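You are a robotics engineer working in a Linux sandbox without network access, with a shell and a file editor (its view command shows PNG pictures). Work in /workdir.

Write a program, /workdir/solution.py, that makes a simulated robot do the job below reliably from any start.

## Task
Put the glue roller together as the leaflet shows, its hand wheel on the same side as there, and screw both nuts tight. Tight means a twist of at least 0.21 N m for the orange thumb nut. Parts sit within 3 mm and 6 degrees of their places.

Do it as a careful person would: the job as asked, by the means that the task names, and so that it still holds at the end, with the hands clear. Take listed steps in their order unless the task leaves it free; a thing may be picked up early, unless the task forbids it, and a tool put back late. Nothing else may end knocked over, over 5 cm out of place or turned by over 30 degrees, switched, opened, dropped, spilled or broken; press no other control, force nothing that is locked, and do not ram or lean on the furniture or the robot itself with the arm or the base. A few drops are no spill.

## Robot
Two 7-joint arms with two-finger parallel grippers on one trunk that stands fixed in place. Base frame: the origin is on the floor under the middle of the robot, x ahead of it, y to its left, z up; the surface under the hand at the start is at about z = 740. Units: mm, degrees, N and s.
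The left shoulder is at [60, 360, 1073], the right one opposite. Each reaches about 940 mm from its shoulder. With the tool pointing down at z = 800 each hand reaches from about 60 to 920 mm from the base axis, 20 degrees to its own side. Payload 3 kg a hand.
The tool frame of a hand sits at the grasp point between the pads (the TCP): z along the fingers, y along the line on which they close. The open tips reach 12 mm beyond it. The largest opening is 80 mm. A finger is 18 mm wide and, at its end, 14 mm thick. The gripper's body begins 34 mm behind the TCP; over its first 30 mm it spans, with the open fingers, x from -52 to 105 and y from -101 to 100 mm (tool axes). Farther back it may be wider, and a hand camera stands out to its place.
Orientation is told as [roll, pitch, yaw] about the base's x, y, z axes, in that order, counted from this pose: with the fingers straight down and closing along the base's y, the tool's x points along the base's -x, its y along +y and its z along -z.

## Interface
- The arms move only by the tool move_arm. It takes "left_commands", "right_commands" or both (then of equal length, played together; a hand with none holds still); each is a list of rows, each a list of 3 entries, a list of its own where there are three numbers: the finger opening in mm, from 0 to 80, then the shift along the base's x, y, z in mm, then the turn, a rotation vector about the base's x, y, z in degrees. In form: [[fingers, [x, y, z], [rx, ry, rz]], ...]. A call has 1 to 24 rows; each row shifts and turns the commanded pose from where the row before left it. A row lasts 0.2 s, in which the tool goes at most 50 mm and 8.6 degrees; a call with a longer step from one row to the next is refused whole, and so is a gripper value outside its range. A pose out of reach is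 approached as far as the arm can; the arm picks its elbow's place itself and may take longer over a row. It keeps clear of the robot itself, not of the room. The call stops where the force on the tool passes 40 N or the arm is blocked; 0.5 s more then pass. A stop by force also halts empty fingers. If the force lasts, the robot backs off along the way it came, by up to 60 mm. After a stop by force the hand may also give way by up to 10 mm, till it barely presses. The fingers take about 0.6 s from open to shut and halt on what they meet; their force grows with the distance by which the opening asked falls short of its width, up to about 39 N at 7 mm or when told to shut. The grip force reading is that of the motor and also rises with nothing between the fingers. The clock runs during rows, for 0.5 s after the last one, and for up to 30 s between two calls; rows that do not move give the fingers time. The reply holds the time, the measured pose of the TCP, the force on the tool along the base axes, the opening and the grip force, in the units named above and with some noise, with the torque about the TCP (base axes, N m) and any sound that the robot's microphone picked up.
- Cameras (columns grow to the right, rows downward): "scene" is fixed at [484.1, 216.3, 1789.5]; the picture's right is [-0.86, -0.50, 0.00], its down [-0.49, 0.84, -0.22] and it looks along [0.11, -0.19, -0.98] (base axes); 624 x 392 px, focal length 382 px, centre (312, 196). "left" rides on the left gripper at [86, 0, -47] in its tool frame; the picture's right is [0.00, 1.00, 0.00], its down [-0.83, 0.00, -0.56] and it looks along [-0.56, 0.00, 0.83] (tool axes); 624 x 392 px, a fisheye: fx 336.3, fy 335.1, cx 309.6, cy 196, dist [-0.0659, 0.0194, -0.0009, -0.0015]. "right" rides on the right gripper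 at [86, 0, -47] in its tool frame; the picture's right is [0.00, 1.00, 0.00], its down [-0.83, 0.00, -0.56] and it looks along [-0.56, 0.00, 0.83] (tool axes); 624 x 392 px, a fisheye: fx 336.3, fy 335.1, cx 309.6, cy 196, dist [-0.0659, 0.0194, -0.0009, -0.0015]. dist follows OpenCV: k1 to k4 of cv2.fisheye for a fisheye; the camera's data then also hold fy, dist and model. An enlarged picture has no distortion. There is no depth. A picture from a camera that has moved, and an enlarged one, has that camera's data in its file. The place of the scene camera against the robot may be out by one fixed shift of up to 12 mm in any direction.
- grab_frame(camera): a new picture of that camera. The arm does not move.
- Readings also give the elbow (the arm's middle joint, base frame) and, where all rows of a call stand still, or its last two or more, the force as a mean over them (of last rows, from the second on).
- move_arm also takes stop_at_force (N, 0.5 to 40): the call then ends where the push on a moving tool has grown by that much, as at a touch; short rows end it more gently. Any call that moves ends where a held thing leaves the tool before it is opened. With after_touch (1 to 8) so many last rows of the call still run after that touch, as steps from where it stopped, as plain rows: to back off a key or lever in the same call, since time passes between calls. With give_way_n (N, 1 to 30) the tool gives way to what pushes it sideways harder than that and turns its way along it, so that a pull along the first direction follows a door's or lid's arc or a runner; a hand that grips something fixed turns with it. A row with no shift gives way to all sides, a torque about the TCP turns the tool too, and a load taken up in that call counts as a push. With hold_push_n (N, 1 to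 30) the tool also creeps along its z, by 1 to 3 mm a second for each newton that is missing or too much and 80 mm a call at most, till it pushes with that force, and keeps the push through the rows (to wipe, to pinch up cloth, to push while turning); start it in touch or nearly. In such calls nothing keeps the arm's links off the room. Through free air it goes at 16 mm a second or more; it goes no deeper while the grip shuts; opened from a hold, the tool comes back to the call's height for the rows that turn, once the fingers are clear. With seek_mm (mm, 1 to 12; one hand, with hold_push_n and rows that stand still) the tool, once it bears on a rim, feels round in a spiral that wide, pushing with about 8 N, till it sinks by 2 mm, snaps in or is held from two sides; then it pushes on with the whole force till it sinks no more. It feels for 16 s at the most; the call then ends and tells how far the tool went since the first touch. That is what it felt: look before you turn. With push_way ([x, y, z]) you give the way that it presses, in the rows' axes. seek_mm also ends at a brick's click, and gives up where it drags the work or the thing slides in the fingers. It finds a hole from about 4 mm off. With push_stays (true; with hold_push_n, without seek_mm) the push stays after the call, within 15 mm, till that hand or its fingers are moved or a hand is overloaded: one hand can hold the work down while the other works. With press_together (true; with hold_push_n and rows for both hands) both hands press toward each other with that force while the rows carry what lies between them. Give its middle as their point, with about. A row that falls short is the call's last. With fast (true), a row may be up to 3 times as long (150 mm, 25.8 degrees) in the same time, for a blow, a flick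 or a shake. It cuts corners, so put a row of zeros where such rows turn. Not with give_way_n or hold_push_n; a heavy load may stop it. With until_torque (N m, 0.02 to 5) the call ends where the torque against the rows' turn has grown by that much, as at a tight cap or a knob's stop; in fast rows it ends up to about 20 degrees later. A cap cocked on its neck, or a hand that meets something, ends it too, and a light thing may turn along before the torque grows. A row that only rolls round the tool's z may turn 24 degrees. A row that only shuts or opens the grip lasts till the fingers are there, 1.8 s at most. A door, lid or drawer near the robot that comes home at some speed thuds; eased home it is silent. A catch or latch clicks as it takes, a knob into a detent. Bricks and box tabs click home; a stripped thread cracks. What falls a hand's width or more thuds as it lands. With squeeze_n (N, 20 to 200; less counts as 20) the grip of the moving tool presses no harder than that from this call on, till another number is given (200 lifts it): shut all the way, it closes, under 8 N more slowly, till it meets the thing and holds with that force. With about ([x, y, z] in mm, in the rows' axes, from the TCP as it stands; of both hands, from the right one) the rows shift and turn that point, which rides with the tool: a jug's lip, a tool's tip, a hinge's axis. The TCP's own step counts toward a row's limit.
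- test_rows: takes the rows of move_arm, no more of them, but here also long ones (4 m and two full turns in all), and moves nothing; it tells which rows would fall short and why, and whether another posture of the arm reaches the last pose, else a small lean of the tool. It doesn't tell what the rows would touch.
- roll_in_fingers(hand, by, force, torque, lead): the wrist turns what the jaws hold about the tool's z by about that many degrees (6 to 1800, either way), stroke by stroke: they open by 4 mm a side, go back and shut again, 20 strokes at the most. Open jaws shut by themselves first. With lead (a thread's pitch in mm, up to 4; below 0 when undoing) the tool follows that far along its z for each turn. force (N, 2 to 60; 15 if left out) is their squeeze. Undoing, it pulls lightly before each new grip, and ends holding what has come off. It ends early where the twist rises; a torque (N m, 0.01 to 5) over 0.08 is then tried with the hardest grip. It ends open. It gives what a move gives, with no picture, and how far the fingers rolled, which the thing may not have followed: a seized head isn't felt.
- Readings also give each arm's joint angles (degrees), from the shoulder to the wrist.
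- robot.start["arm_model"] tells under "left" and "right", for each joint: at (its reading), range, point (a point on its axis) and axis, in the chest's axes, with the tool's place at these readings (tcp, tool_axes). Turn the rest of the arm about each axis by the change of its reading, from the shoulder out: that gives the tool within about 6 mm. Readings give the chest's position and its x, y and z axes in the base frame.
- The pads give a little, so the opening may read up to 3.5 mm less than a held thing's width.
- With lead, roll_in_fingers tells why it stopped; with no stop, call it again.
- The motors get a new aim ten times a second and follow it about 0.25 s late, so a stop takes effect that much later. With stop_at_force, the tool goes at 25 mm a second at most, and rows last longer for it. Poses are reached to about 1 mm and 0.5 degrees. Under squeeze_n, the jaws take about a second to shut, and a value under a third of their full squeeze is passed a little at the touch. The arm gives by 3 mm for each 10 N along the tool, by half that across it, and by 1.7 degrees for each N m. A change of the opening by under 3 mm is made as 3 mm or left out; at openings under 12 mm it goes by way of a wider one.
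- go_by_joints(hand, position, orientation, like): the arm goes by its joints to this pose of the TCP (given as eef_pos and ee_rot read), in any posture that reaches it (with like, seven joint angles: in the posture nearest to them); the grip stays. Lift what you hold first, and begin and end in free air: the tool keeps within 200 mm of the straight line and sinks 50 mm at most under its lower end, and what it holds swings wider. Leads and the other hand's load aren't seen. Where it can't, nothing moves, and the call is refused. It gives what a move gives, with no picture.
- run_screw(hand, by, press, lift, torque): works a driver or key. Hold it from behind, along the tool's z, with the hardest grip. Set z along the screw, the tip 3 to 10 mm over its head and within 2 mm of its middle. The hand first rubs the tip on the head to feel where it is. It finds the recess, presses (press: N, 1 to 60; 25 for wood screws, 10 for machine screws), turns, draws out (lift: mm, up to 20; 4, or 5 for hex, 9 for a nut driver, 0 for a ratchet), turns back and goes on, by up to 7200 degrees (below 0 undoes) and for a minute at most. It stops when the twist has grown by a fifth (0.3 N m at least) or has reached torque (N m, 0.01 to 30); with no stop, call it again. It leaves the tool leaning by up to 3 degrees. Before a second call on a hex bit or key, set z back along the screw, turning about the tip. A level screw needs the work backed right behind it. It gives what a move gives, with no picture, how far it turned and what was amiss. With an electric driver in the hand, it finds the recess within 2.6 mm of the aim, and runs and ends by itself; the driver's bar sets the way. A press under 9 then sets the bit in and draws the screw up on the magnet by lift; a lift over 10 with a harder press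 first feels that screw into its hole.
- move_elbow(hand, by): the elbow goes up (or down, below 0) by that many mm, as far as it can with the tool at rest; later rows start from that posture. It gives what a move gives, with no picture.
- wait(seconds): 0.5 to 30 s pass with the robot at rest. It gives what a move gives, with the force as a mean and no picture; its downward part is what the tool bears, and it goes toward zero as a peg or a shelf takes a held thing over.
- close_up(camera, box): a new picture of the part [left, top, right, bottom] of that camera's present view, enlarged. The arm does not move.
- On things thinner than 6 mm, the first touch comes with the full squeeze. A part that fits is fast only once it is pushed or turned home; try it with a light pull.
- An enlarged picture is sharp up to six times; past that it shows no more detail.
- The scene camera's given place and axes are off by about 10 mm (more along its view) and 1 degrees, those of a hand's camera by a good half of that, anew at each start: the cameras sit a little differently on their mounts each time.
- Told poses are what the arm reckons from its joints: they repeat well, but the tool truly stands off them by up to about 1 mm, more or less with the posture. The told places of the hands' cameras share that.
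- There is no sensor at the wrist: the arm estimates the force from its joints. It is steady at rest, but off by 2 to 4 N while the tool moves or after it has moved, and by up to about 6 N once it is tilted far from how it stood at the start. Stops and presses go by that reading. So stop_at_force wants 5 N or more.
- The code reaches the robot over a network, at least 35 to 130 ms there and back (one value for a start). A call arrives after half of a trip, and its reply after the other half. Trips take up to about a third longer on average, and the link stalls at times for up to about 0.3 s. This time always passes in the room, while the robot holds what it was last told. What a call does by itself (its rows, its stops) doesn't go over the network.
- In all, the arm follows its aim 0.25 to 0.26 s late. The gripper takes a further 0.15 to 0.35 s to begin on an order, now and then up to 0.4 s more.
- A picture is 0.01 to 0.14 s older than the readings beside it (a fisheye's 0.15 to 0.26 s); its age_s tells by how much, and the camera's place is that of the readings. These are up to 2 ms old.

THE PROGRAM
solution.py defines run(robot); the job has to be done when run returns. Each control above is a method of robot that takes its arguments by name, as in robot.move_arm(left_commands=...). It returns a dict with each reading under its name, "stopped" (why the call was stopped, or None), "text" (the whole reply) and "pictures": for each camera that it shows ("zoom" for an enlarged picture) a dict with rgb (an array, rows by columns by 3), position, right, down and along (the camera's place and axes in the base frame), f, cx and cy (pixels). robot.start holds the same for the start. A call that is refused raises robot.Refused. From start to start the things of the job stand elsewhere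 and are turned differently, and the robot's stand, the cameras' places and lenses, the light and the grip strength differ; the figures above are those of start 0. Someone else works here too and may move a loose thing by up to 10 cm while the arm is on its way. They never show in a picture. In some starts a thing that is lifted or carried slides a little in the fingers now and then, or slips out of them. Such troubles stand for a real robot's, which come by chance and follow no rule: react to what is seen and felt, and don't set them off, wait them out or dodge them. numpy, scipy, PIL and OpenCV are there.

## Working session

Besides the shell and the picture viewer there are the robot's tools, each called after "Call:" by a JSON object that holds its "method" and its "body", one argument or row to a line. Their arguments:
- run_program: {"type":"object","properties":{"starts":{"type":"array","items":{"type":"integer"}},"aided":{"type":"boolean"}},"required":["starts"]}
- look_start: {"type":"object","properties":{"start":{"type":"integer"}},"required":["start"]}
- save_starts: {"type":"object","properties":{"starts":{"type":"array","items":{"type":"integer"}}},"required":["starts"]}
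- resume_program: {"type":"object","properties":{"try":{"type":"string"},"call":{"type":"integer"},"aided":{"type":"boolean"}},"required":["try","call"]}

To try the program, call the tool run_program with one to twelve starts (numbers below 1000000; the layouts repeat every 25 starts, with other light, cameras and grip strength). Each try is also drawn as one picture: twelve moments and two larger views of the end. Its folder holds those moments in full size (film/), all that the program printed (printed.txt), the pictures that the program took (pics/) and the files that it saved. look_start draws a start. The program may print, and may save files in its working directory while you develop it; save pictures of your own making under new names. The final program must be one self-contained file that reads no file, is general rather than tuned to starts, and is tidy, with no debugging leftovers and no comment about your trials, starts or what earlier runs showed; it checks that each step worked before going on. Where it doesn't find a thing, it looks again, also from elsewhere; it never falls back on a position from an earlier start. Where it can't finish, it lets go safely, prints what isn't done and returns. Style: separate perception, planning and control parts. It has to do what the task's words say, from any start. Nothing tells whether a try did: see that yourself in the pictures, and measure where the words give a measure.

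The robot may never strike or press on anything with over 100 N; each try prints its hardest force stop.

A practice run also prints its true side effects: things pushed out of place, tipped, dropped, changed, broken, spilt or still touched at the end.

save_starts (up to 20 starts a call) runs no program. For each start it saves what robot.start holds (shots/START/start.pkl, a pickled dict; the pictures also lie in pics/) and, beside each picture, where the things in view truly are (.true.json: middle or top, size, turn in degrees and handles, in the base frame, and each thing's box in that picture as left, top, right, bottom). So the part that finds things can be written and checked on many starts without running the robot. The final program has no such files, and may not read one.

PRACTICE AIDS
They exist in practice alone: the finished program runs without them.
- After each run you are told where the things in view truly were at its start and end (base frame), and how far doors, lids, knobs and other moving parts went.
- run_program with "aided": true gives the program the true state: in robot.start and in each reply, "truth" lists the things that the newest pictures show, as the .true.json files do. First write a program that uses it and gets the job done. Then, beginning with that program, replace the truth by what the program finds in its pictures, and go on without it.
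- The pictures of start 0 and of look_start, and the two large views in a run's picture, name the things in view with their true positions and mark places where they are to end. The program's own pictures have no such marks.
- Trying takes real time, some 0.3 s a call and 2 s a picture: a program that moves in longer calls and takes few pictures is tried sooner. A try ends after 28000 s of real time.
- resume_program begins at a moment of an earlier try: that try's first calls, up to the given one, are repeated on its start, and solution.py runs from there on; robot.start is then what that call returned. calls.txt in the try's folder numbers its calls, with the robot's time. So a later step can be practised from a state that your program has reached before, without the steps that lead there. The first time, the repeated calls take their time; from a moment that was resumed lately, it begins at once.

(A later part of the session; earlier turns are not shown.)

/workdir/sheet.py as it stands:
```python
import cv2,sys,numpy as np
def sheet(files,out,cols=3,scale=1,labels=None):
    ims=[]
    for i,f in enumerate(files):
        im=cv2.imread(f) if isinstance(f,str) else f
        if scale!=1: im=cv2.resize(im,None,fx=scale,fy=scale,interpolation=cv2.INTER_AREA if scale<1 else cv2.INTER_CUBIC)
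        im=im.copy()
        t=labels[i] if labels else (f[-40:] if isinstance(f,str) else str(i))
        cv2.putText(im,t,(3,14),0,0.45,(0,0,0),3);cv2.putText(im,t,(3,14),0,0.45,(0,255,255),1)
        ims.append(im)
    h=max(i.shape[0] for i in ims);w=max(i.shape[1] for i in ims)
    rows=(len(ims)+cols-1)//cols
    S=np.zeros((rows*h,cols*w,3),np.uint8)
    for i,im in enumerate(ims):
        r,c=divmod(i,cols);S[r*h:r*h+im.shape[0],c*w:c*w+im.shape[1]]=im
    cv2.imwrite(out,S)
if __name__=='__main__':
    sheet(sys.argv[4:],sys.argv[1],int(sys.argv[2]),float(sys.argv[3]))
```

```bash
cd /workdir; cat > base.py <<'E'
import numpy as np, cv2, pickle
from scipy.spatial.transform import Rotation as Rot
R0=np.diag([-1.,1,-1])
def ori(r=0,p=0,y=0): return Rot.from_euler('xyz',[r,p,y],degrees=True).as_matrix()@R0
class X:
    def __init__(s,robot):
        s.r=robot; s.last=robot.start; s.n=0
        s.gap={h:80. for h in('left','right')}
    def pose(s,h): return np.array(s.last[h+'_eef_pos']),ori(*s.last[h+'_ee_rot'])
    def go(s,h,p,R=None,gap=None,step=45,astep=8,hold=0,**kw):
        if gap is not None: s.gap[h]=gap
        p0,Rc=s.pose(h)
        if R is None: R=Rc
        d=np.array(p,float)-p0; w=Rot.from_matrix(R@Rc.T).as_rotvec(degrees=True)
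        n=max(1,int(np.ceil(max(np.linalg.norm(d)/step,np.linalg.norm(w)/astep))))
        rows=[[s.gap[h],list(d/n),list(w/n)]]*n+[[s.gap[h],[0,0,0],[0,0,0]]]*hold
        for i in range(0,len(rows),24):
            s.last=s.r.move_arm(**{h+'_commands':rows[i:i+24]},**kw)
            if s.last['stopped']: print('STOP',s.last['stopped']);break
        return s.last
    def save(s,name,rep):
        pickle.dump(rep,open(name+'.pkl','wb'))
        for c,p in rep['pictures'].items(): cv2.imwrite(f'{name}_{c}.png',p['rgb'][:,:,::-1])
E
cat > ex1.py <<'E'
def run(robot):
    x=X(robot)
    r=x.go('left',[880,-20,1020],ori(0,-20,0))
    print(r['text'],r['pictures'].keys())
    r=robot.grab_frame(camera='left');print(r['text'],r.keys());x.save('a',r)
    k=0
    for y0 in range(0,392,98):
      for x0 in range(0,624,156):
        r=robot.close_up(camera='left',box=[x0,y0,x0+156,y0+98]);x.save(f'z{k}',r);k+=1
    print(r['text'],{a:(b if a!='rgb' else b.shape) for a,b in r['pictures']['zoom'].items()})
E
cat base.py ex1.py > solution.py
```

```text
(no output)
```

Call:
{"method": "run_program", "body": {
  "starts": [5],
  "aided": true
}}

```text
start 5: the program ran to its end; ended at 4 s after 18 calls; force stops 0; side effects: none; picture: runs/004_start5/film.png
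truly, at the start (base frame, mm): glue roller frame middle [740.0, -16.0, 804.0], turned -114.0 degrees; glue trough middle [552.0, 198.0, 761.0], turned -107.0 degrees; steel glue roller middle [862.0, 283.0, 769.0], turned 6.0 degrees; rubber pressure roller middle [702.0, 264.0, 772.0], turned -89.0 degrees; bronze bottom bearing middle [738.0, -218.0, 757.0], turned -162.0 degrees; tall nylon bearing middle [845.0, -179.0, 753.0], turned 2.0 degrees; blue cap bearing middle [781.0, -323.0, 757.0], turned -90.0 degrees; bridge bar middle [698.0, -322.0, 752.0], turned -90.0 degrees; bronze bottom bearing middle [750.0, -385.0, 757.0], turned 10.0 degrees; tall nylon bearing middle [781.0, -261.0, 769.0], turned -90.0 degrees; blue cap bearing middle [681.0, -366.0, 757.0], turned 165.0 degrees; bridge bar middle [850.0, -309.0, 744.0], turned 0.0 degrees; feed table middle [618.0, -263.0, 760.0], turned 2.0 degrees; orange thumb nut middle [623.0, -341.0, 756.0], turned 89.0 degrees; orange thumb nut middle [575.0, -422.0, 753.0], turned 150.0 degrees; roller board middle [700.0, 254.0, 761.0], turned -89.0 degrees
truly, at the end (base frame, mm): glue roller frame middle [740.0, -16.0, 804.0], turned -114.0 degrees; glue trough middle [552.0, 198.0, 761.0], turned -107.0 degrees; steel glue roller middle [862.0, 283.0, 769.0], turned 6.0 degrees; rubber pressure roller middle [702.0, 264.0, 772.0], turned -89.0 degrees; bronze bottom bearing middle [738.0, -218.0, 757.0], turned -162.0 degrees; tall nylon bearing middle [845.0, -179.0, 753.0], turned 2.0 degrees; blue cap bearing middle [781.0, -323.0, 757.0], turned -90.0 degrees; bridge bar middle [698.0, -322.0, 752.0], turned -90.0 degrees; bronze bottom bearing middle [750.0, -385.0, 757.0], turned 10.0 degrees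; tall nylon bearing middle [781.0, -261.0, 769.0], turned -90.0 degrees; blue cap bearing middle [681.0, -366.0, 757.0], turned 165.0 degrees; bridge bar middle [850.0, -309.0, 744.0], turned 0.0 degrees; feed table middle [618.0, -263.0, 760.0], turned 2.0 degrees; orange thumb nut middle [623.0, -341.0, 756.0], turned 89.0 degrees; orange thumb nut middle [575.0, -422.0, 753.0], turned 150.0 degrees; glue roller leaflet middle [962.0, 13.0, 873.0], turned -90.0 degrees
time: 2.7
left_eef_pos: [832.7, 3.2, 1017.1]
left_ee_rot: [-0.2, -17.7, 0.0]
left_contact_force: [1.3, -0.2, -0.8]
left_moment: [-0.04, 0.27, -0.04]
left_finger_gap: 80.1
left_grip_force: 0.1
left_joint angles: [25.9, 66.1, 1.8, 26.6, -9.7, 71.5, 28.1]
left_elbow: [349.1, 217.1, 1126.0]
left hand out of reach, approached as far as the arm can: row 9 (row 9: the arm is stretched; short by 9.0 mm and 0.0 degrees)
right_eef_pos: [531.7, -365.7, 1053.6]
right_ee_rot: [0.0, 0.0, 0.0]
right_contact_force: [0.4, 0.2, -0.5]
right_moment: [0.07, 0.05, -0.04]
right_finger_gap: 80.1
right_grip_force: 0.1
right_joint angles: [0.2, -11.8, -0.9, 134.6, -0.2, 57.2, -0.6]
right_elbow: [76.0, -361.0, 1399.2]
left joints allow a turn about the tool's z of: [240.0, -90.0]
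chest position: [0.1, 0.1, 1073.0]
chest axes: [[1.0, 0.0, 0.0001], [0.0, 1.0, 0.0], [-0.0001, 0.0, 1.0]] dict_keys([])
taken dict_keys(['stopped', 'text', 'taken', 'truth', 'pictures'])
1.03 times; it has an f, cx and cy of its own {'position': array([ 736.7,    3.7, 1035.9]), 'right': array([-4.e-04,  1.e+00, -4.e-04]), 'down': array([6.162e-01, 5.000e-04, 7.876e-01]), 'along': array([ 7.876e-01,  1.000e-04, -6.162e-01]), 'f': 344.8, 'cx': -115.5, 'cy': -115.5, 'age_s': 0.174, 'rgb': (624, 624, 3)}
```

```bash
cd /workdir; ls -R runs/004_start5 | head -120; cat runs/004_start5/calls.txt; python3 -c "
import pickle
for k in range(16):
    r=pickle.load(open(f'runs/004_start5/z{k}.pkl','rb'));p=r['pictures']['zoom'];print(r['text'],p['f'],p['cx'],p['cy'],p['rgb'].shape,p['along'])
print(r['truth'])
"
```

```text
runs/004_start5:
a.pkl
a_left.png
calls.txt
film
film.png
pics
printed.txt
solution.py
z0.pkl
z0_zoom.png
z1.pkl
z10.pkl
z10_zoom.png
z11.pkl
z11_zoom.png
z12.pkl
z12_zoom.png
z13.pkl
z13_zoom.png
z14.pkl
z14_zoom.png
z15.pkl
z15_zoom.png
z1_zoom.png
z2.pkl
z2_zoom.png
z3.pkl
z3_zoom.png
z4.pkl
z4_zoom.png
z5.pkl
z5_zoom.png
z6.pkl
z6_zoom.png
z7.pkl
z7_zoom.png
z8.pkl
z8_zoom.png
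z9.pkl
z9_zoom.png

runs/004_start5/film:
00_0s.png
01_0s.png
02_0s.png
03_0s.png
04_0s.png
05_0s.png
06_4s.png
07_4s.png
08_4s.png
09_4s.png
10_4s.png
11_4s.png

runs/004_start5/pics:
000_left.json
000_left.png
000_right.json
000_right.png
000_scene.json
000_scene.png
002_left.json
002_left.png
003_zoom.json
003_zoom.png
004_zoom.json
004_zoom.png
005_zoom.json
005_zoom.png
006_zoom.json
006_zoom.png
007_zoom.json
007_zoom.png
008_zoom.json
008_zoom.png
009_zoom.json
009_zoom.png
010_zoom.json
010_zoom.png
011_zoom.json
011_zoom.png
012_zoom.json
012_zoom.png
013_zoom.json
013_zoom.png
014_zoom.json
014_zoom.png
015_zoom.json
015_zoom.png
016_zoom.json
016_zoom.png
017_zoom.json
017_zoom.png
018_zoom.json
018_zoom.png
1 2.7 s move_arm
2 2.7 s grab_frame
3 2.8 s close_up
4 2.9 s close_up
5 3.0 s close_up
6 3.1 s close_up
7 3.2 s close_up
8 3.3 s close_up
9 3.4 s close_up
10 3.5 s close_up
11 3.6 s close_up
12 3.7 s close_up
13 3.8 s close_up
14 3.9 s close_up
15 4.0 s close_up
16 4.0 s close_up
17 4.2 s close_up
18 4.2 s close_up
1.02 times; it has an f, cx and cy of its own 344.4 738.3 738.3 (624, 624, 3) [ 7.875e-01 -5.000e-04 -6.163e-01]
3.08 times; it has an f, cx and cy of its own 1036.9 615.1 862.6 (624, 624, 3) [ 7.877e-01 -3.000e-04 -6.160e-01]
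3.05 times; it has an f, cx and cy of its own 1025.4 -8.0 859.5 (624, 624, 3) [ 7.878e-01 -1.000e-04 -6.160e-01]
1.03 times; it has an f, cx and cy of its own 344.8 -115.5 739.2 (624, 624, 3) [ 7.877e-01  1.000e-04 -6.162e-01]
1.78 times; it has an f, cx and cy of its own 598.9 922.7 458.5 (624, 624, 3) [ 7.876e-01  1.000e-04 -6.162e-01]
3.52 times; it has an f, cx and cy of its own 1184.6 614.9 508.7 (624, 624, 3) [ 7.876e-01  1.000e-04 -6.162e-01]
3.49 times; it has an f, cx and cy of its own 1173.7 -8.6 508.2 (624, 624, 3) [ 7.876e-01  1.000e-04 -6.162e-01]
1.72 times; it has an f, cx and cy of its own 577.6 -299.2 456.2 (624, 624, 3) [ 7.876e-01  1.000e-04 -6.162e-01]
1.78 times; it has an f, cx and cy of its own 598.9 922.7 165.2 (624, 624, 3) [ 7.876e-01  1.000e-04 -6.162e-01]
3.52 times; it has an f, cx and cy of its own 1184.6 614.9 114.9 (624, 624, 3) [ 7.876e-01  1.000e-04 -6.162e-01]
3.49 times; it has an f, cx and cy of its own 1173.7 -8.6 115.5 (624, 624, 3) [ 7.876e-01  1.000e-04 -6.162e-01]
1.72 times; it has an f, cx and cy of its own 577.6 -299.2 167.5 (624, 624, 3) [ 7.876e-01  1.000e-04 -6.162e-01]
1.02 times; it has an f, cx and cy of its own 344.4 738.3 -114.6 (624, 624, 3) [ 7.876e-01  1.000e-04 -6.162e-01]
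3.08 times; it has an f, cx and cy of its own 1036.9 615.1 -239.0 (624, 624, 3) [ 7.876e-01  1.000e-04 -6.162e-01]
3.05 times; it has an f, cx and cy of its own 1025.4 -8.0 -235.9 (624, 624, 3) [ 7.876e-01  1.000e-04 -6.162e-01]
1.03 times; it has an f, cx and cy of its own 344.8 -115.5 -115.5 (624, 624, 3) [ 7.876e-01  1.000e-04 -6.162e-01]
[{'name': 'glue roller frame', 'centre': [740.0, -16.0, 804.0], 'size': [200.0, 140.0, 128.0], 'yaw': -114.0, 'tilt': 0, 'foot_top_z': [740.0, 868.0]}, {'name': 'glue trough', 'centre': [552.0, 198.0, 761.0], 'size': [108.0, 58.0, 30.0], 'yaw': -107.0, 'tilt': 8, 'foot_top_z': [740.0, 781.0]}, {'name': 'steel glue roller', 'centre': [862.0, 283.0, 769.0], 'size': [198.0, 50.0, 50.0], 'yaw': 6.0, 'tilt': 2, 'foot_top_z': [740.0, 798.0]}, {'name': 'rubber pressure roller', 'centre': [702.0, 264.0, 772.0], 'size': [172.0, 36.0, 36.0], 'yaw': -89.0, 'tilt': 0, 'foot_top_z': [754.0, 790.0]}, {'name': 'bronze bottom bearing', 'centre': [738.0, -218.0, 757.0], 'size': [19.0, 36.0, 18.0], 'yaw': -162.0, 'tilt': 0, 'foot_top_z': [748.0, 766.0]}, {'name': 'tall nylon bearing', 'centre': [845.0, -179.0, 753.0], 'size': [19.0, 36.0, 43.0], 'yaw': 2.0, 'tilt': 80, 'foot_top_z': [740.0, 766.0]}, {'name': 'blue cap bearing', 'centre': [781.0, -323.0, 757.0], 'size': [19.0, 36.0, 17.0], 'yaw': -90.0, 'tilt': 0, 'foot_top_z': [748.0, 765.0]}, {'name': 'bridge bar', 'centre': [698.0, -322.0, 752.0], 'size': [18.0, 60.0, 8.0], 'yaw': -90.0, 'tilt': 0, 'foot_top_z': [748.0, 756.0]}, {'name': 'bronze bottom bearing', 'centre': [750.0, -385.0, 757.0], 'size': [19.0, 36.0, 18.0], 'yaw': 10.0, 'tilt': 0, 'foot_top_z': [748.0, 766.0]}, {'name': 'tall nylon bearing', 'centre': [781.0, -261.0, 769.0], 'size': [19.0, 36.0, 43.0], 'yaw': -90.0, 'tilt': 0, 'foot_top_z':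 [748.0, 791.0]}, {'name': 'blue cap bearing', 'centre': [681.0, -366.0, 757.0], 'size': [19.0, 36.0, 17.0], 'yaw': 165.0, 'tilt': 0, 'foot_top_z': [748.0, 765.0]}, {'name': 'bridge bar', 'centre': [850.0, -309.0, 744.0], 'size': [18.0, 60.0, 8.0], 'yaw': 0.0, 'tilt': 0, 'foot_top_z': [740.0, 748.0]}, {'name': 'feed table', 'centre': [618.0, -263.0, 760.0], 'size': [112.0, 52.0, 24.0], 'yaw': 2.0, 'tilt': 0, 'foot_top_z': [748.0, 772.0]}, {'name': 'orange thumb nut', 'centre': [623.0, -341.0, 756.0], 'size': [30.0, 30.0, 17.0], 'yaw': 89.0, 'tilt': 0, 'foot_top_z': [748.0, 765.0]}, {'name': 'orange thumb nut', 'centre': [575.0, -422.0, 753.0], 'size': [30.0, 30.0, 17.0], 'yaw': 150.0, 'tilt': 50, 'foot_top_z': [731.0, 775.0]}, {'name': 'glue roller leaflet', 'centre': [962.0, 13.0, 873.0], 'size': [420.0, 193.0, 265.0], 'yaw': -90.0, 'tilt': 0, 'foot_top_z': [740.0, 1005.0]}]
```

View /workdir/runs/004_start5/film.png

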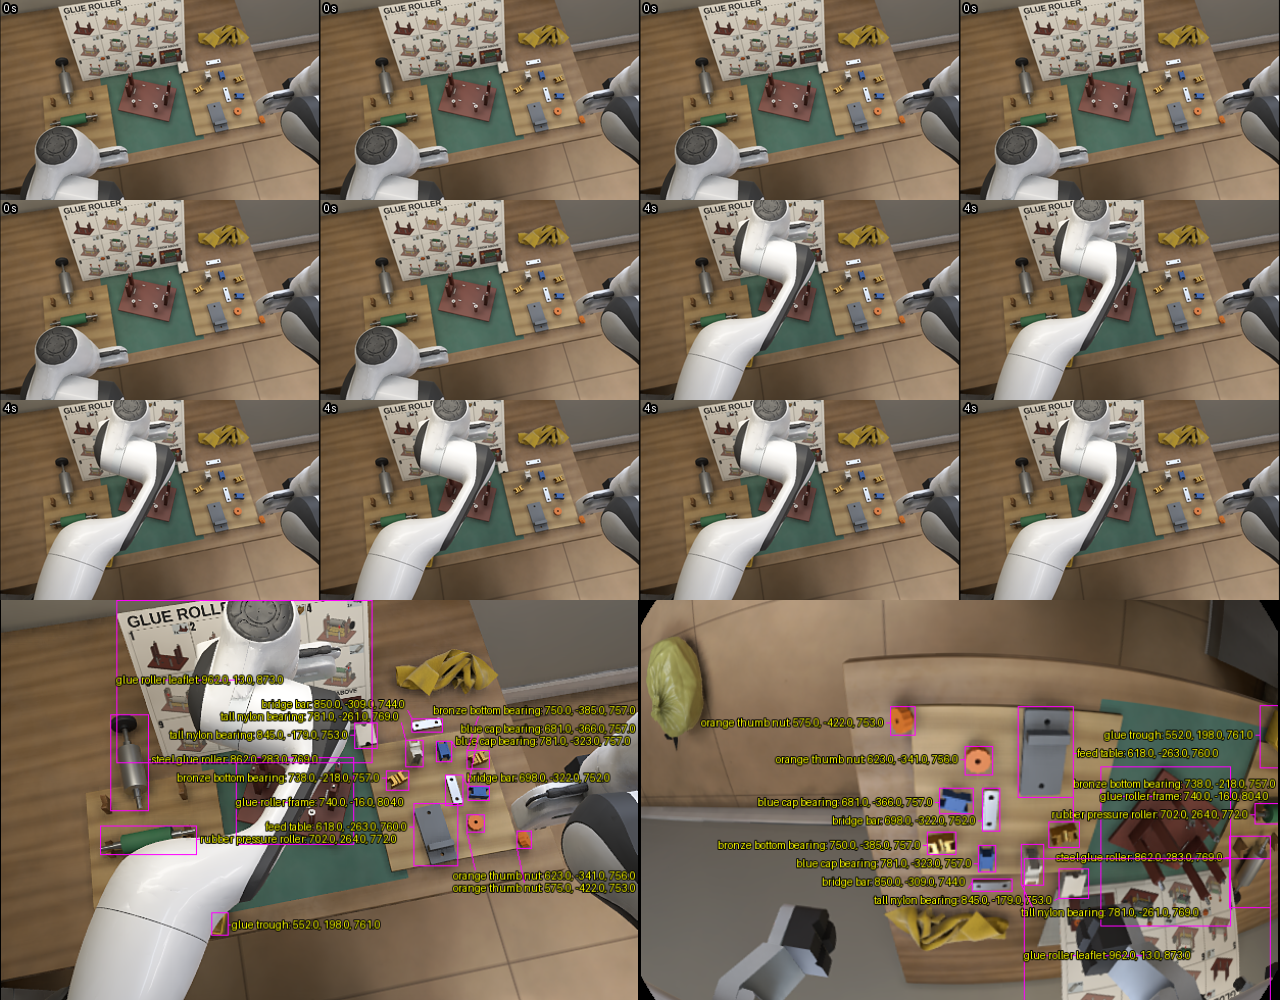

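```bash
cd /workdir; python3 -c "
import cv2
from sheet import sheet
ims=[cv2.imread(f'runs/004_start5/z{k}_zoom.png')[::-1,::-1] for k in (14,13,10,9,6,5,2,1)]
sheet(ims[:4],'tmp/a.png',2);sheet(ims[4:],'tmp/b.png',2)
cv2.imwrite('tmp/c.png',cv2.resize(cv2.imread('runs/004_start5/a_left.png')[::-1,::-1],None,fx=2,fy=2))
"
```

```text
(no output)
```

View /workdir/tmp/c.png

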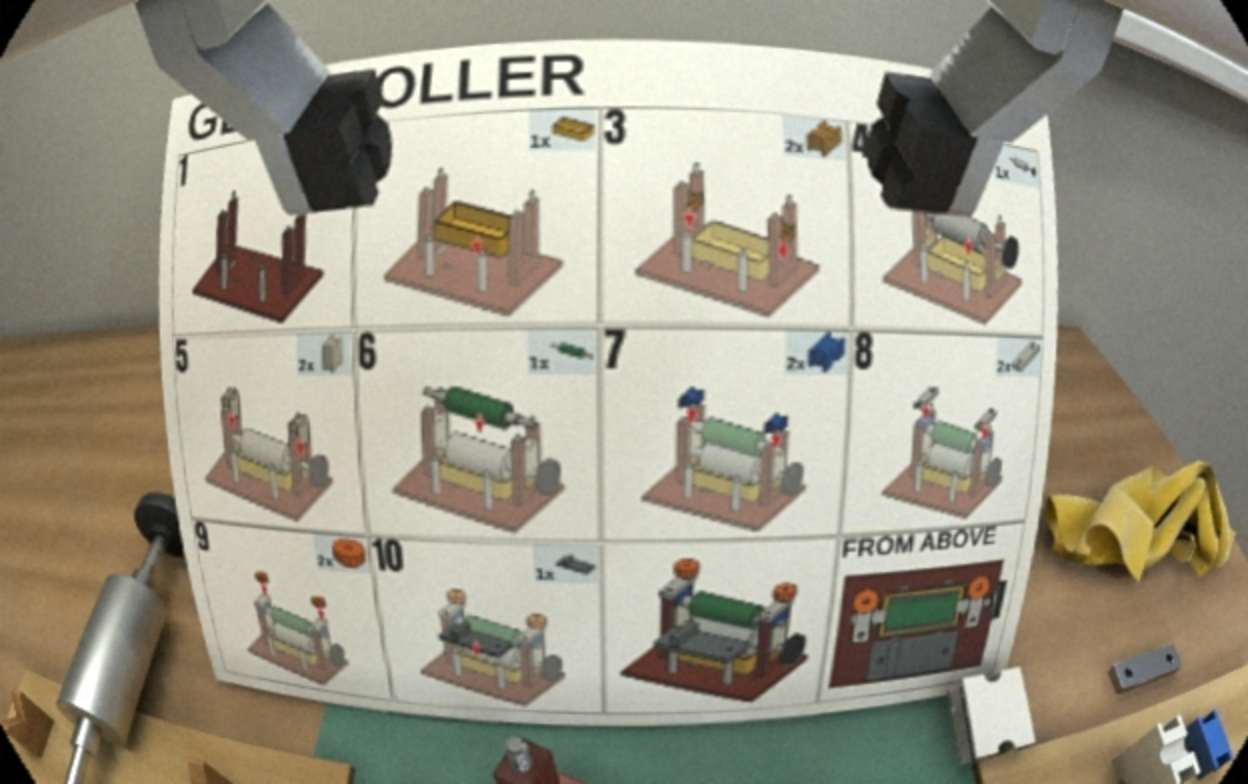

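View /workdir/tmp/b.png

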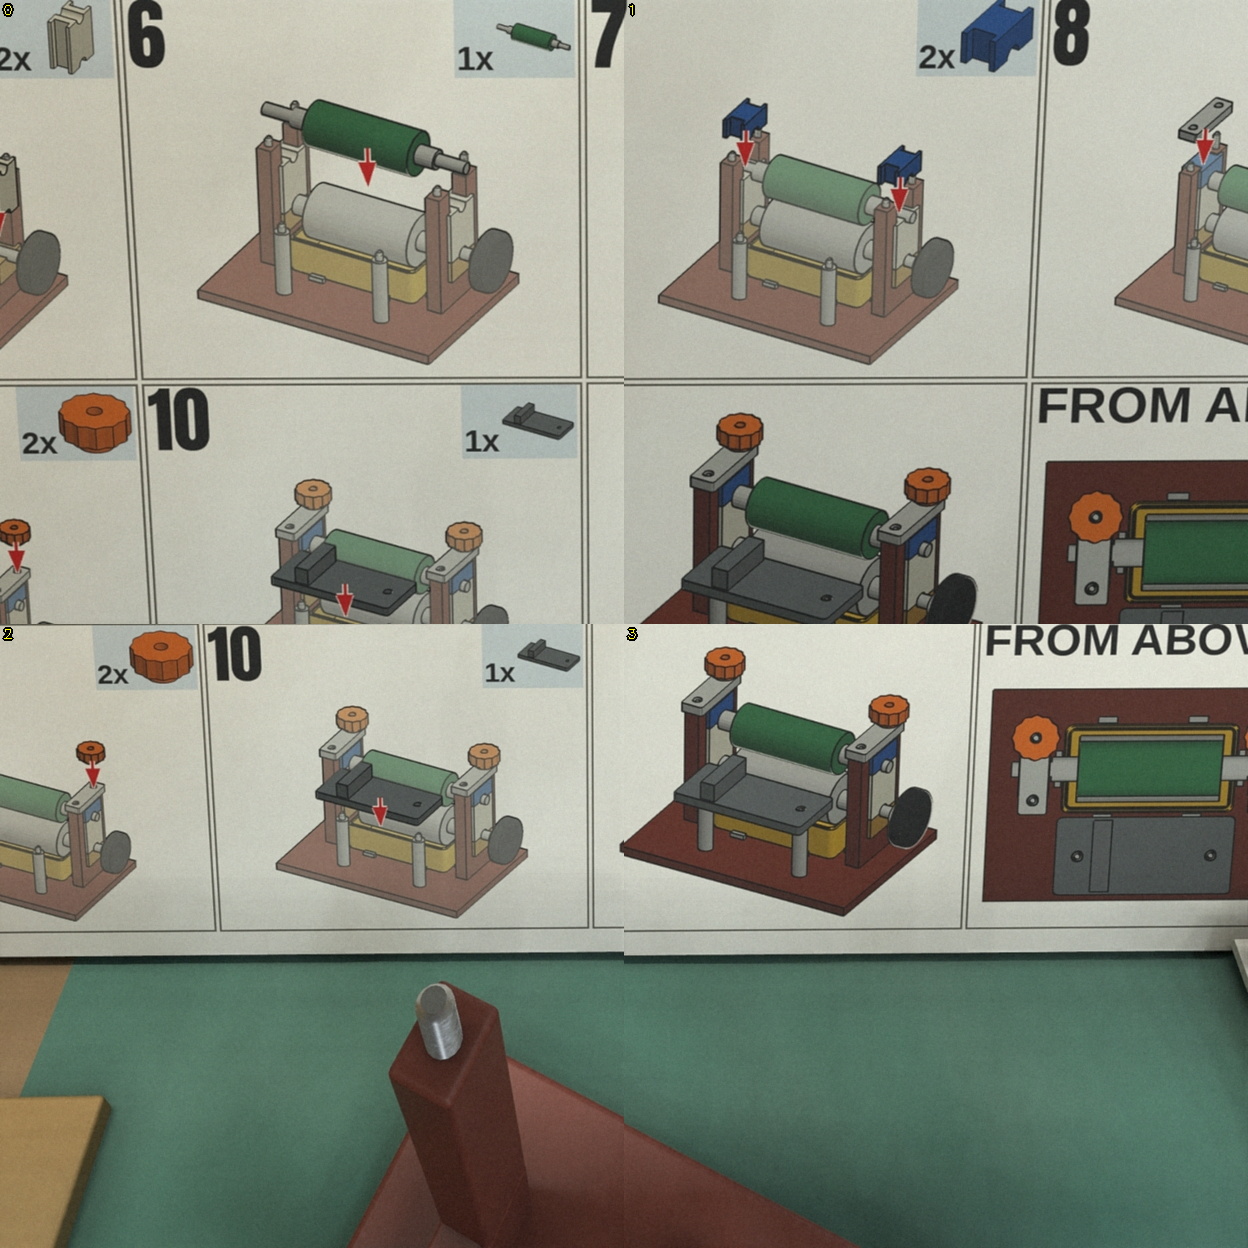

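```bash
cd /workdir; cat >> base.py <<'E'
    def zoom(s,h,target,half,name=None):
        """close-up round a 3D point, half = half width in mm"""
        p,R=s.pose(h); cam=s.r.start['pictures'][h]
        R00=ori(*s.r.start[h+'_ee_rot']); p00=np.array(s.r.start[h+'_eef_pos'])
        C=R@R00.T@np.array([cam['right'],cam['down'],cam['along']]).T; c=p+R@R00.T@(cam['position']-p00)
        q=C.T@(np.array(target,float)-c); d=np.linalg.norm(q)
        th=np.arctan2(np.hypot(q[0],q[1]),q[2]); k=cam['dist']
        td=th*(1+k[0]*th**2+k[1]*th**4+k[2]*th**6+k[3]*th**8); rr=np.hypot(q[0],q[1])+1e-9
        u=cam['cx']+cam['f']*td*q[0]/rr; v=cam['cy']+cam['fy']*td*q[1]/rr; w=cam['f']*half/d
        box=[int(max(0,u-w)),int(max(0,v-w)),int(min(624,u+w)),int(min(392,v+w))]
        try: r=s.r.close_up(camera=h,box=box)
        except s.r.Refused as e: print('zoom refused',box,e);return
        r['tcp']=(p,R); r['hand']=h; r['target']=target
        if name: s.save(name,r)
        return r
    def view(s,h,target,yaw,pitch,D,up=0):
        R=ori(0,0,yaw)@Rot.from_euler('y',pitch,degrees=True).as_matrix()
        a=np.radians(34.17+up); d=np.array([-np.sin(a),0,np.cos(a)])
        p=np.array(target,float)-R@(np.array([86,0,-47.])+D*d)
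        r=s.go(h,p,R,hold=2)
        if 'out of reach' in r['text']: print('short',h,target,yaw,pitch,np.round(s.pose(h)[0]-p))
E
cat > ex2.py <<'E'
def run(robot):
    x=X(robot)
    x.go('left',[820,10,1000],ori(0,-20,0),hold=2)
    k=0
    for y0 in (30,130,230):
      for x0 in (100,205,310,420):
        r=robot.close_up(camera='left',box=[x0,y0,x0+110,y0+110]);x.save(f'L{k}',r);k+=1
    F=[740,-16,800]
    k=0
    for yaw,pitch,D,up in [(0,0,300,0),(0,-25,300,0),(-50,0,300,0),(50,0,300,0),(-90,0,300,0),(-90,-25,300,0),(-150,25,300,0),(-24,-35,300,0)]:
        x.view('left',F,yaw,pitch,D,up)
        x.zoom('left',F,135,f'F{k}');k+=1
E
cat base.py ex2.py > solution.py; python3 -c "
from base import *
print(ori(0,0,0)@Rot.from_euler('y',-20,degrees=True).as_matrix(), ori(0,-20,0))"
```

```text
[[-0.93969262  0.          0.34202014]
 [ 0.          1.          0.        ]
 [-0.34202014  0.         -0.93969262]] [[-0.93969262  0.          0.34202014]
 [ 0.          1.          0.        ]
 [-0.34202014  0.         -0.93969262]]
```

Call:
{"method": "run_program", "body": {
  "starts": [5]
}}

```text
start 5: the program ran to its end; ended at 28 s after 29 calls; force stops 0; side effects: none; picture: runs/005_start5/film.png
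truly, at the start (base frame, mm): glue roller frame middle [740.0, -16.0, 804.0], turned -114.0 degrees; glue trough middle [552.0, 198.0, 761.0], turned -107.0 degrees; steel glue roller middle [862.0, 283.0, 769.0], turned 6.0 degrees; rubber pressure roller middle [702.0, 264.0, 772.0], turned -89.0 degrees; bronze bottom bearing middle [738.0, -218.0, 757.0], turned -162.0 degrees; tall nylon bearing middle [845.0, -179.0, 753.0], turned 2.0 degrees; blue cap bearing middle [781.0, -323.0, 757.0], turned -90.0 degrees; bridge bar middle [698.0, -322.0, 752.0], turned -90.0 degrees; bronze bottom bearing middle [750.0, -385.0, 757.0], turned 10.0 degrees; tall nylon bearing middle [781.0, -261.0, 769.0], turned -90.0 degrees; blue cap bearing middle [681.0, -366.0, 757.0], turned 165.0 degrees; bridge bar middle [850.0, -309.0, 744.0], turned 0.0 degrees; feed table middle [618.0, -263.0, 760.0], turned 2.0 degrees; orange thumb nut middle [623.0, -341.0, 756.0], turned 89.0 degrees; orange thumb nut middle [575.0, -422.0, 753.0], turned 150.0 degrees; roller board middle [700.0, 254.0, 761.0], turned -89.0 degrees
truly, at the end (base frame, mm): glue roller frame middle [740.0, -16.0, 804.0], turned -114.0 degrees; glue trough middle [552.0, 198.0, 761.0], turned -107.0 degrees; steel glue roller middle [862.0, 283.0, 769.0], turned 6.0 degrees; rubber pressure roller middle [702.0, 264.0, 772.0], turned -89.0 degrees; bronze bottom bearing middle [738.0, -218.0, 757.0], turned -162.0 degrees; tall nylon bearing middle [845.0, -179.0, 753.0], turned 2.0 degrees; blue cap bearing middle [781.0, -323.0, 757.0], turned -90.0 degrees; bridge bar middle [698.0, -322.0, 752.0], turned -90.0 degrees; bronze bottom bearing middle [750.0, -385.0, 757.0], turned 10.0 degrees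; tall nylon bearing middle [781.0, -261.0, 769.0], turned -90.0 degrees; blue cap bearing middle [681.0, -366.0, 757.0], turned 165.0 degrees; bridge bar middle [850.0, -309.0, 744.0], turned 0.0 degrees; feed table middle [618.0, -263.0, 760.0], turned 2.0 degrees; orange thumb nut middle [623.0, -341.0, 756.0], turned 89.0 degrees; orange thumb nut middle [575.0, -422.0, 753.0], turned 150.0 degrees; roller board middle [700.0, 254.0, 761.0], turned -89.0 degrees
```

```bash
cd /workdir; python3 -c "
import cv2
from sheet import sheet
d='runs/005_start5/'
sheet([cv2.imread(d+f'L{k}_zoom.png')[::-1,::-1] for k in (11,10,9,8,7,6)],'tmp/a.png',3)
sheet([cv2.imread(d+f'L{k}_zoom.png')[::-1,::-1] for k in (5,4,3,2,1,0)],'tmp/b.png',3)
sheet([cv2.imread(d+f'F{k}_zoom.png')[::-1,::-1] for k in (0,1,2,4,6,7)],'tmp/c.png',3)
"
```

```text
(no output)
```

View /workdir/tmp/a.png

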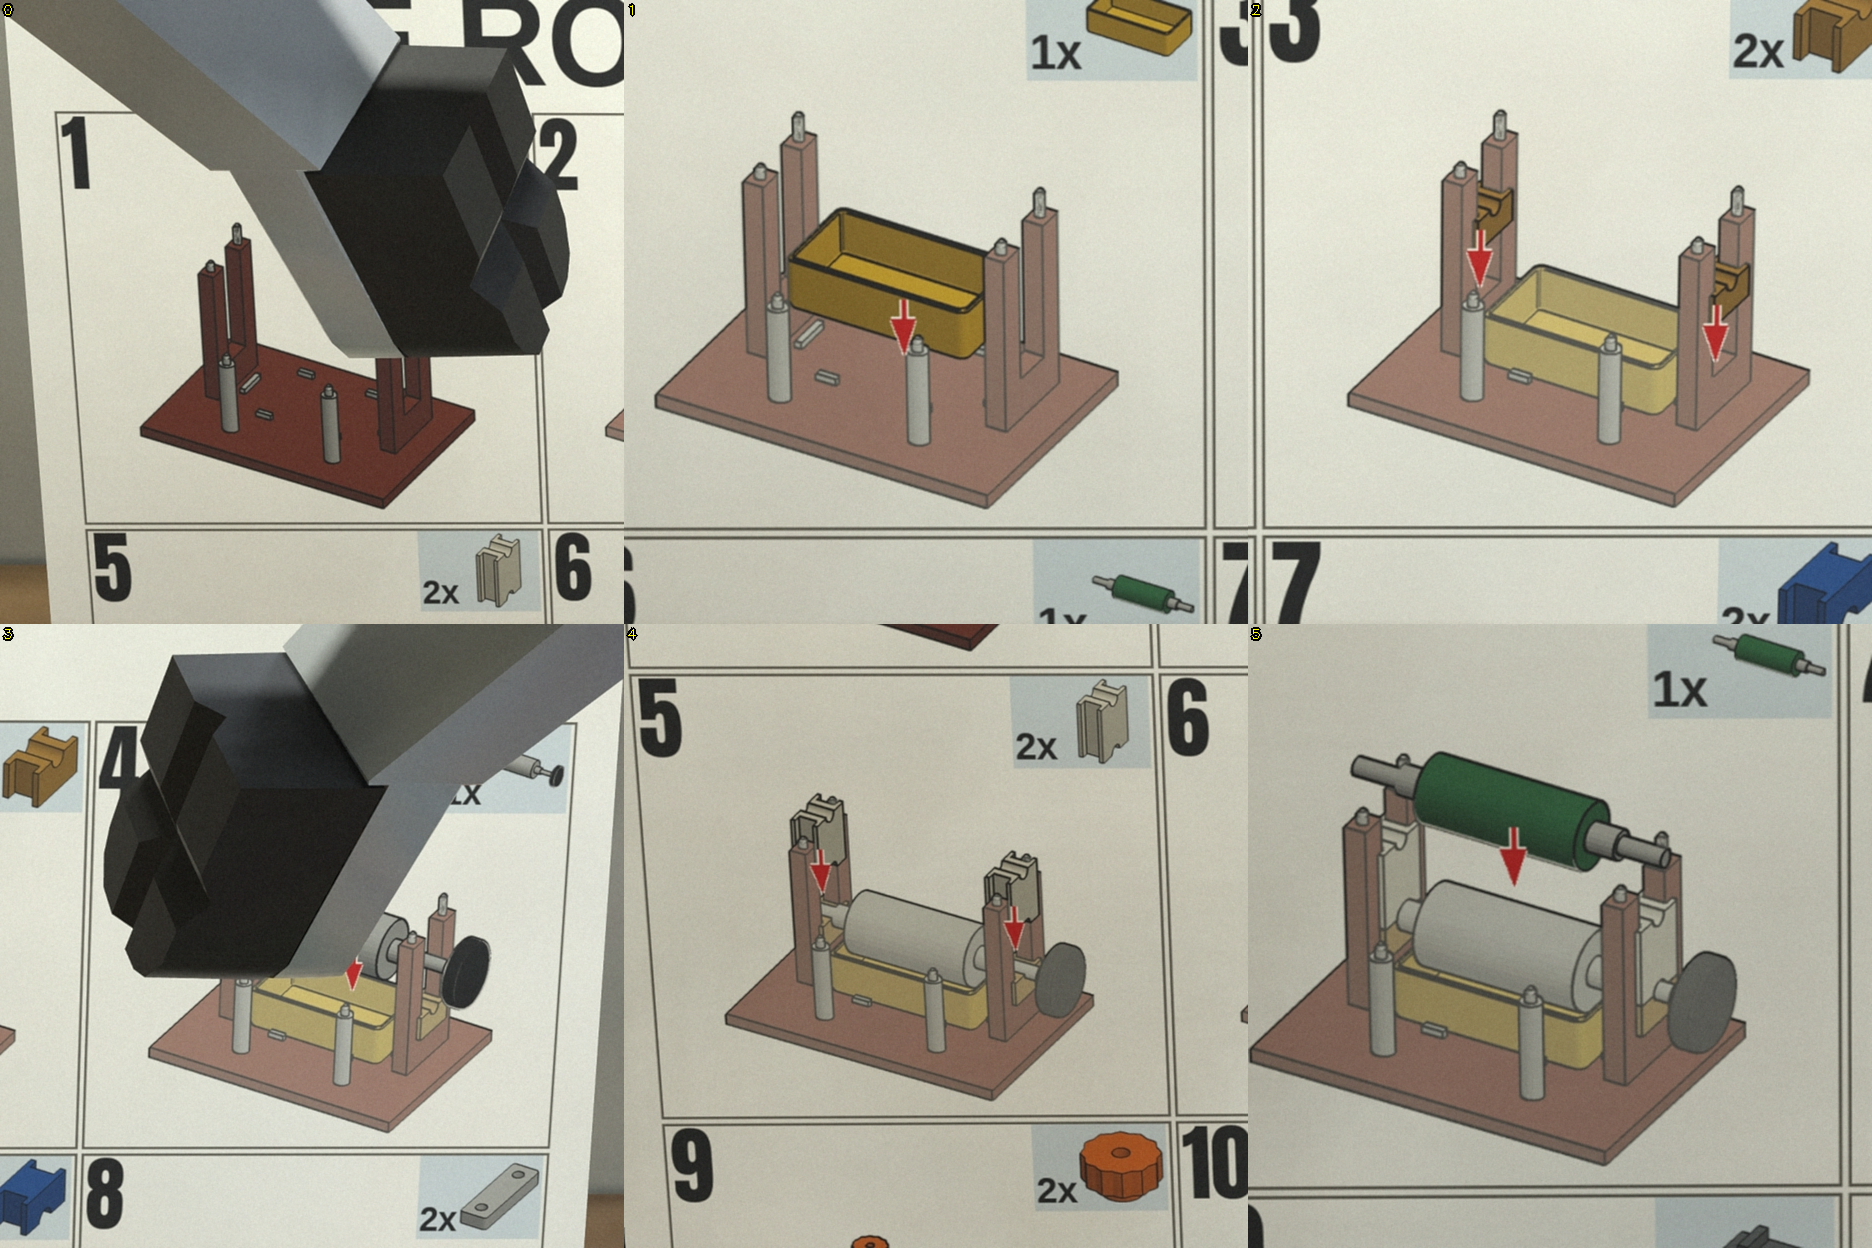

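View /workdir/tmp/c.png

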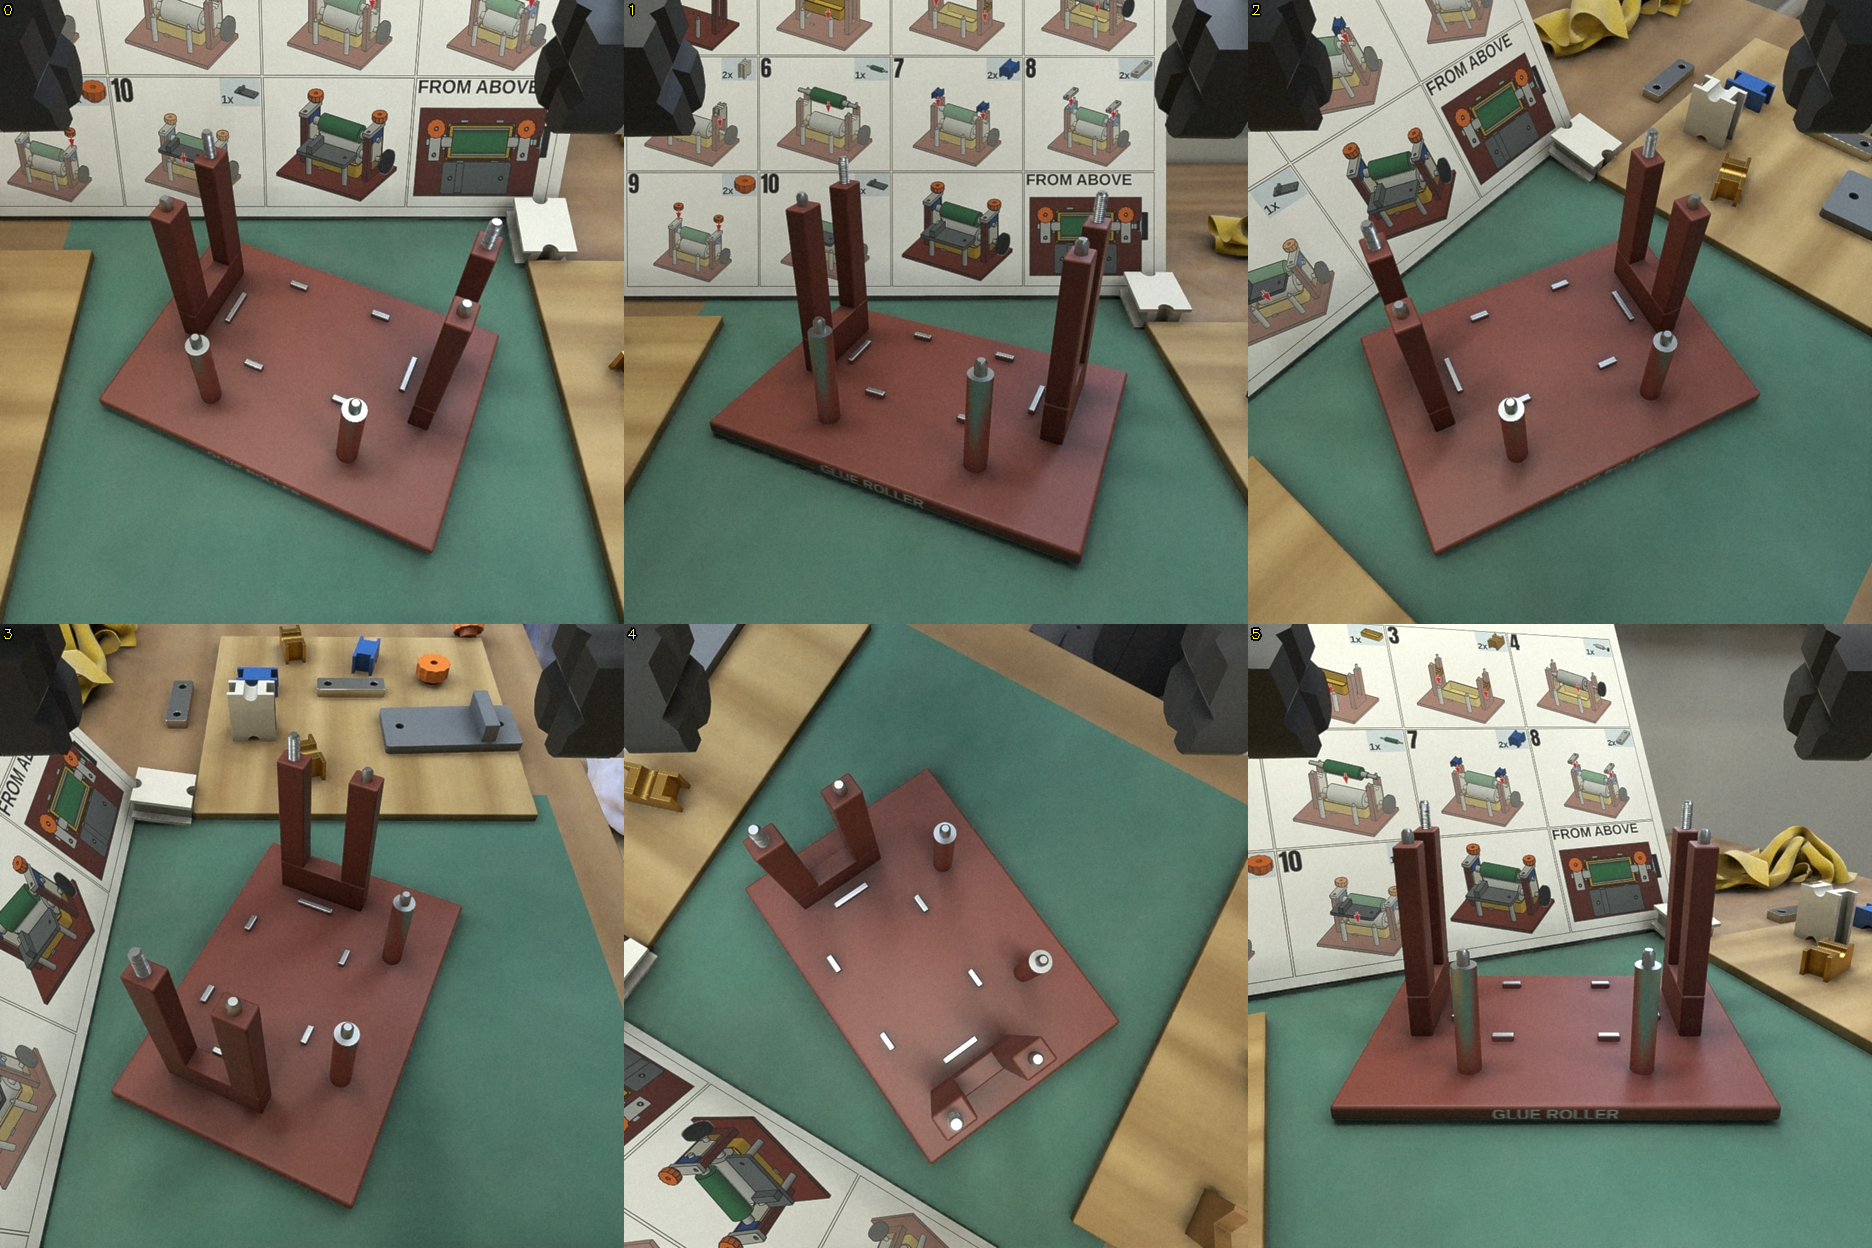

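```bash
cd /workdir; cat > ex3.py <<'E'
def run(robot):
    x=X(robot)
    P={'br':([738,-218,757],-162,30),'ny':([781,-261,769],-90,36),'nt':([845,-179,753],2,36),'bl':([681,-366,757],165,30),'bar':([698,-322,752],-90,40),'ft':([618,-263,760],2,75),'nut':([623,-341,756],0,25),'nut2':([575,-422,753],0,28)}
    for n,(c,y,half) in P.items():
        views=[(0,0,170,0),(-80,-20,200,0),(80,-20,200,0),(150,25,170,0),(30,-35,230,0)]
        if n=='nt': views=[(0,-15,200,0),(60,-15,200,0),(120,25,170,0)]
        for k,(yaw,pitch,D,up) in enumerate(views):
            x.view('right',c,yaw,pitch,D,up)
            x.zoom('right',c,half,f'{n}{k}')
        x.go('right',x.pose('right')[0]+[0,0,40])
    x.go('right',[500,-400,1000],ori())
    P={'tr':([552,198,761],75),'rub':([702,264,772],100),'st':([862,283,769],110)}
    for n,(c,half) in P.items():
        views=[(0,0,250,0),(-80,-20,250,0),(80,-20,250,0),(-150,25,250,0),(0,-35,270,0)]
        if n=='st': views=[(0,-15,270,0),(-60,-10,270,0),(-120,25,250,0)]
        for k,(yaw,pitch,D,up) in enumerate(views):
            x.view('left',c,yaw,pitch,D,up)
            x.zoom('left',c,half,f'{n}{k}')
    # gripper seen by the other hand
    x.go('right',[560,-120,1000],ori(0,0,0))
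    for k,(g,yaw) in enumerate([(80,0),(20,0),(20,90),(20,-45)]):
        x.go('right',[560,-120,1000],ori(0,0,yaw),gap=g,hold=4)
        x.view('left',[560,-120,1015],-90,-55,260,0)
        r=x.zoom('left',[560,-120,1015],60,f'G{k}')
        r=x.zoom('left',[560,-120,1050],150,f'H{k}')
        pickle.dump(x.pose('right'),open(f'Gpose{k}.pkl','wb'))
E
cat base.py ex3.py > solution.py
```

```text
(no output)
```

Call:
{"method": "run_program", "body": {
  "starts": [5]
}}

```text
start 5: the program ran to its end; ended at 199 s after 128 calls; force stops 0; side effects: none; picture: runs/006_start5/film.png
truly, at the start (base frame, mm): glue roller frame middle [740.0, -16.0, 804.0], turned -114.0 degrees; glue trough middle [552.0, 198.0, 761.0], turned -107.0 degrees; steel glue roller middle [862.0, 283.0, 769.0], turned 6.0 degrees; rubber pressure roller middle [702.0, 264.0, 772.0], turned -89.0 degrees; bronze bottom bearing middle [738.0, -218.0, 757.0], turned -162.0 degrees; tall nylon bearing middle [845.0, -179.0, 753.0], turned 2.0 degrees; blue cap bearing middle [781.0, -323.0, 757.0], turned -90.0 degrees; bridge bar middle [698.0, -322.0, 752.0], turned -90.0 degrees; bronze bottom bearing middle [750.0, -385.0, 757.0], turned 10.0 degrees; tall nylon bearing middle [781.0, -261.0, 769.0], turned -90.0 degrees; blue cap bearing middle [681.0, -366.0, 757.0], turned 165.0 degrees; bridge bar middle [850.0, -309.0, 744.0], turned 0.0 degrees; feed table middle [618.0, -263.0, 760.0], turned 2.0 degrees; orange thumb nut middle [623.0, -341.0, 756.0], turned 89.0 degrees; orange thumb nut middle [575.0, -422.0, 753.0], turned 150.0 degrees; roller board middle [700.0, 254.0, 761.0], turned -89.0 degrees
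truly, at the end (base frame, mm): glue roller frame middle [740.0, -16.0, 804.0], turned -114.0 degrees; glue trough middle [552.0, 198.0, 761.0], turned -107.0 degrees; steel glue roller middle [862.0, 283.0, 769.0], turned 6.0 degrees; rubber pressure roller middle [702.0, 264.0, 772.0], turned -89.0 degrees; bronze bottom bearing middle [738.0, -218.0, 757.0], turned -162.0 degrees; tall nylon bearing middle [845.0, -179.0, 753.0], turned 2.0 degrees; blue cap bearing middle [781.0, -323.0, 757.0], turned -90.0 degrees; bridge bar middle [698.0, -322.0, 752.0], turned -90.0 degrees; bronze bottom bearing middle [750.0, -385.0, 757.0], turned 10.0 degrees; tall nylon bearing middle [781.0, -261.0, 769.0], turned -90.0 degrees; blue cap bearing middle [681.0, -366.0, 757.0], turned 165.0 degrees; bridge bar middle [850.0, -309.0, 744.0], turned 0.0 degrees; feed table middle [618.0, -263.0, 760.0], turned 2.0 degrees; orange thumb nut middle [623.0, -341.0, 756.0], turned 89.0 degrees; orange thumb nut middle [575.0, -422.0, 753.0], turned 150.0 degrees; bearing board middle [693.0, -291.0, 744.0], turned -90.0 degrees
short right [575, -422, 753] 0 0 [-19.   9.  17.]
short right [575, -422, 753] -80 -20 [-16. -49.   7.]
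short right [575, -422, 753] 80 -20 [-10.  43.   2.]
short left [552, 198, 761] -150 25 [ -1. -52. -21.]
short left [702, 264, 772] -150 25 [ -2. -49. -19.]
```

```bash
cd /workdir; python3 -c "
import cv2
from sheet import sheet
d='runs/006_start5/'
def S(names,out,cols,sc=1): sheet([cv2.imread(d+f'{n}_zoom.png')[::-1,::-1] for n in names],out,cols,sc,names)
S('br0 br1 br2 br3 ny0 ny1 ny3 nt0 nt2 bl0 bl1 bl3'.split(),'tmp/a.png',4,.75)
S('bar0 bar1 bar4 ft0 ft1 ft3 nut0 nut4 nut3 nut23 nut24 nut21'.split(),'tmp/b.png',4,.75)
S('tr0 tr1 tr4 rub0 rub1 rub4 st0 st1 st2'.split(),'tmp/c.png',3,.85)
S('G0 G1 G2 G3 H0 H1 H2 H3'.split(),'tmp/d.png',4,.75)
"
```

```text
(no output)
```

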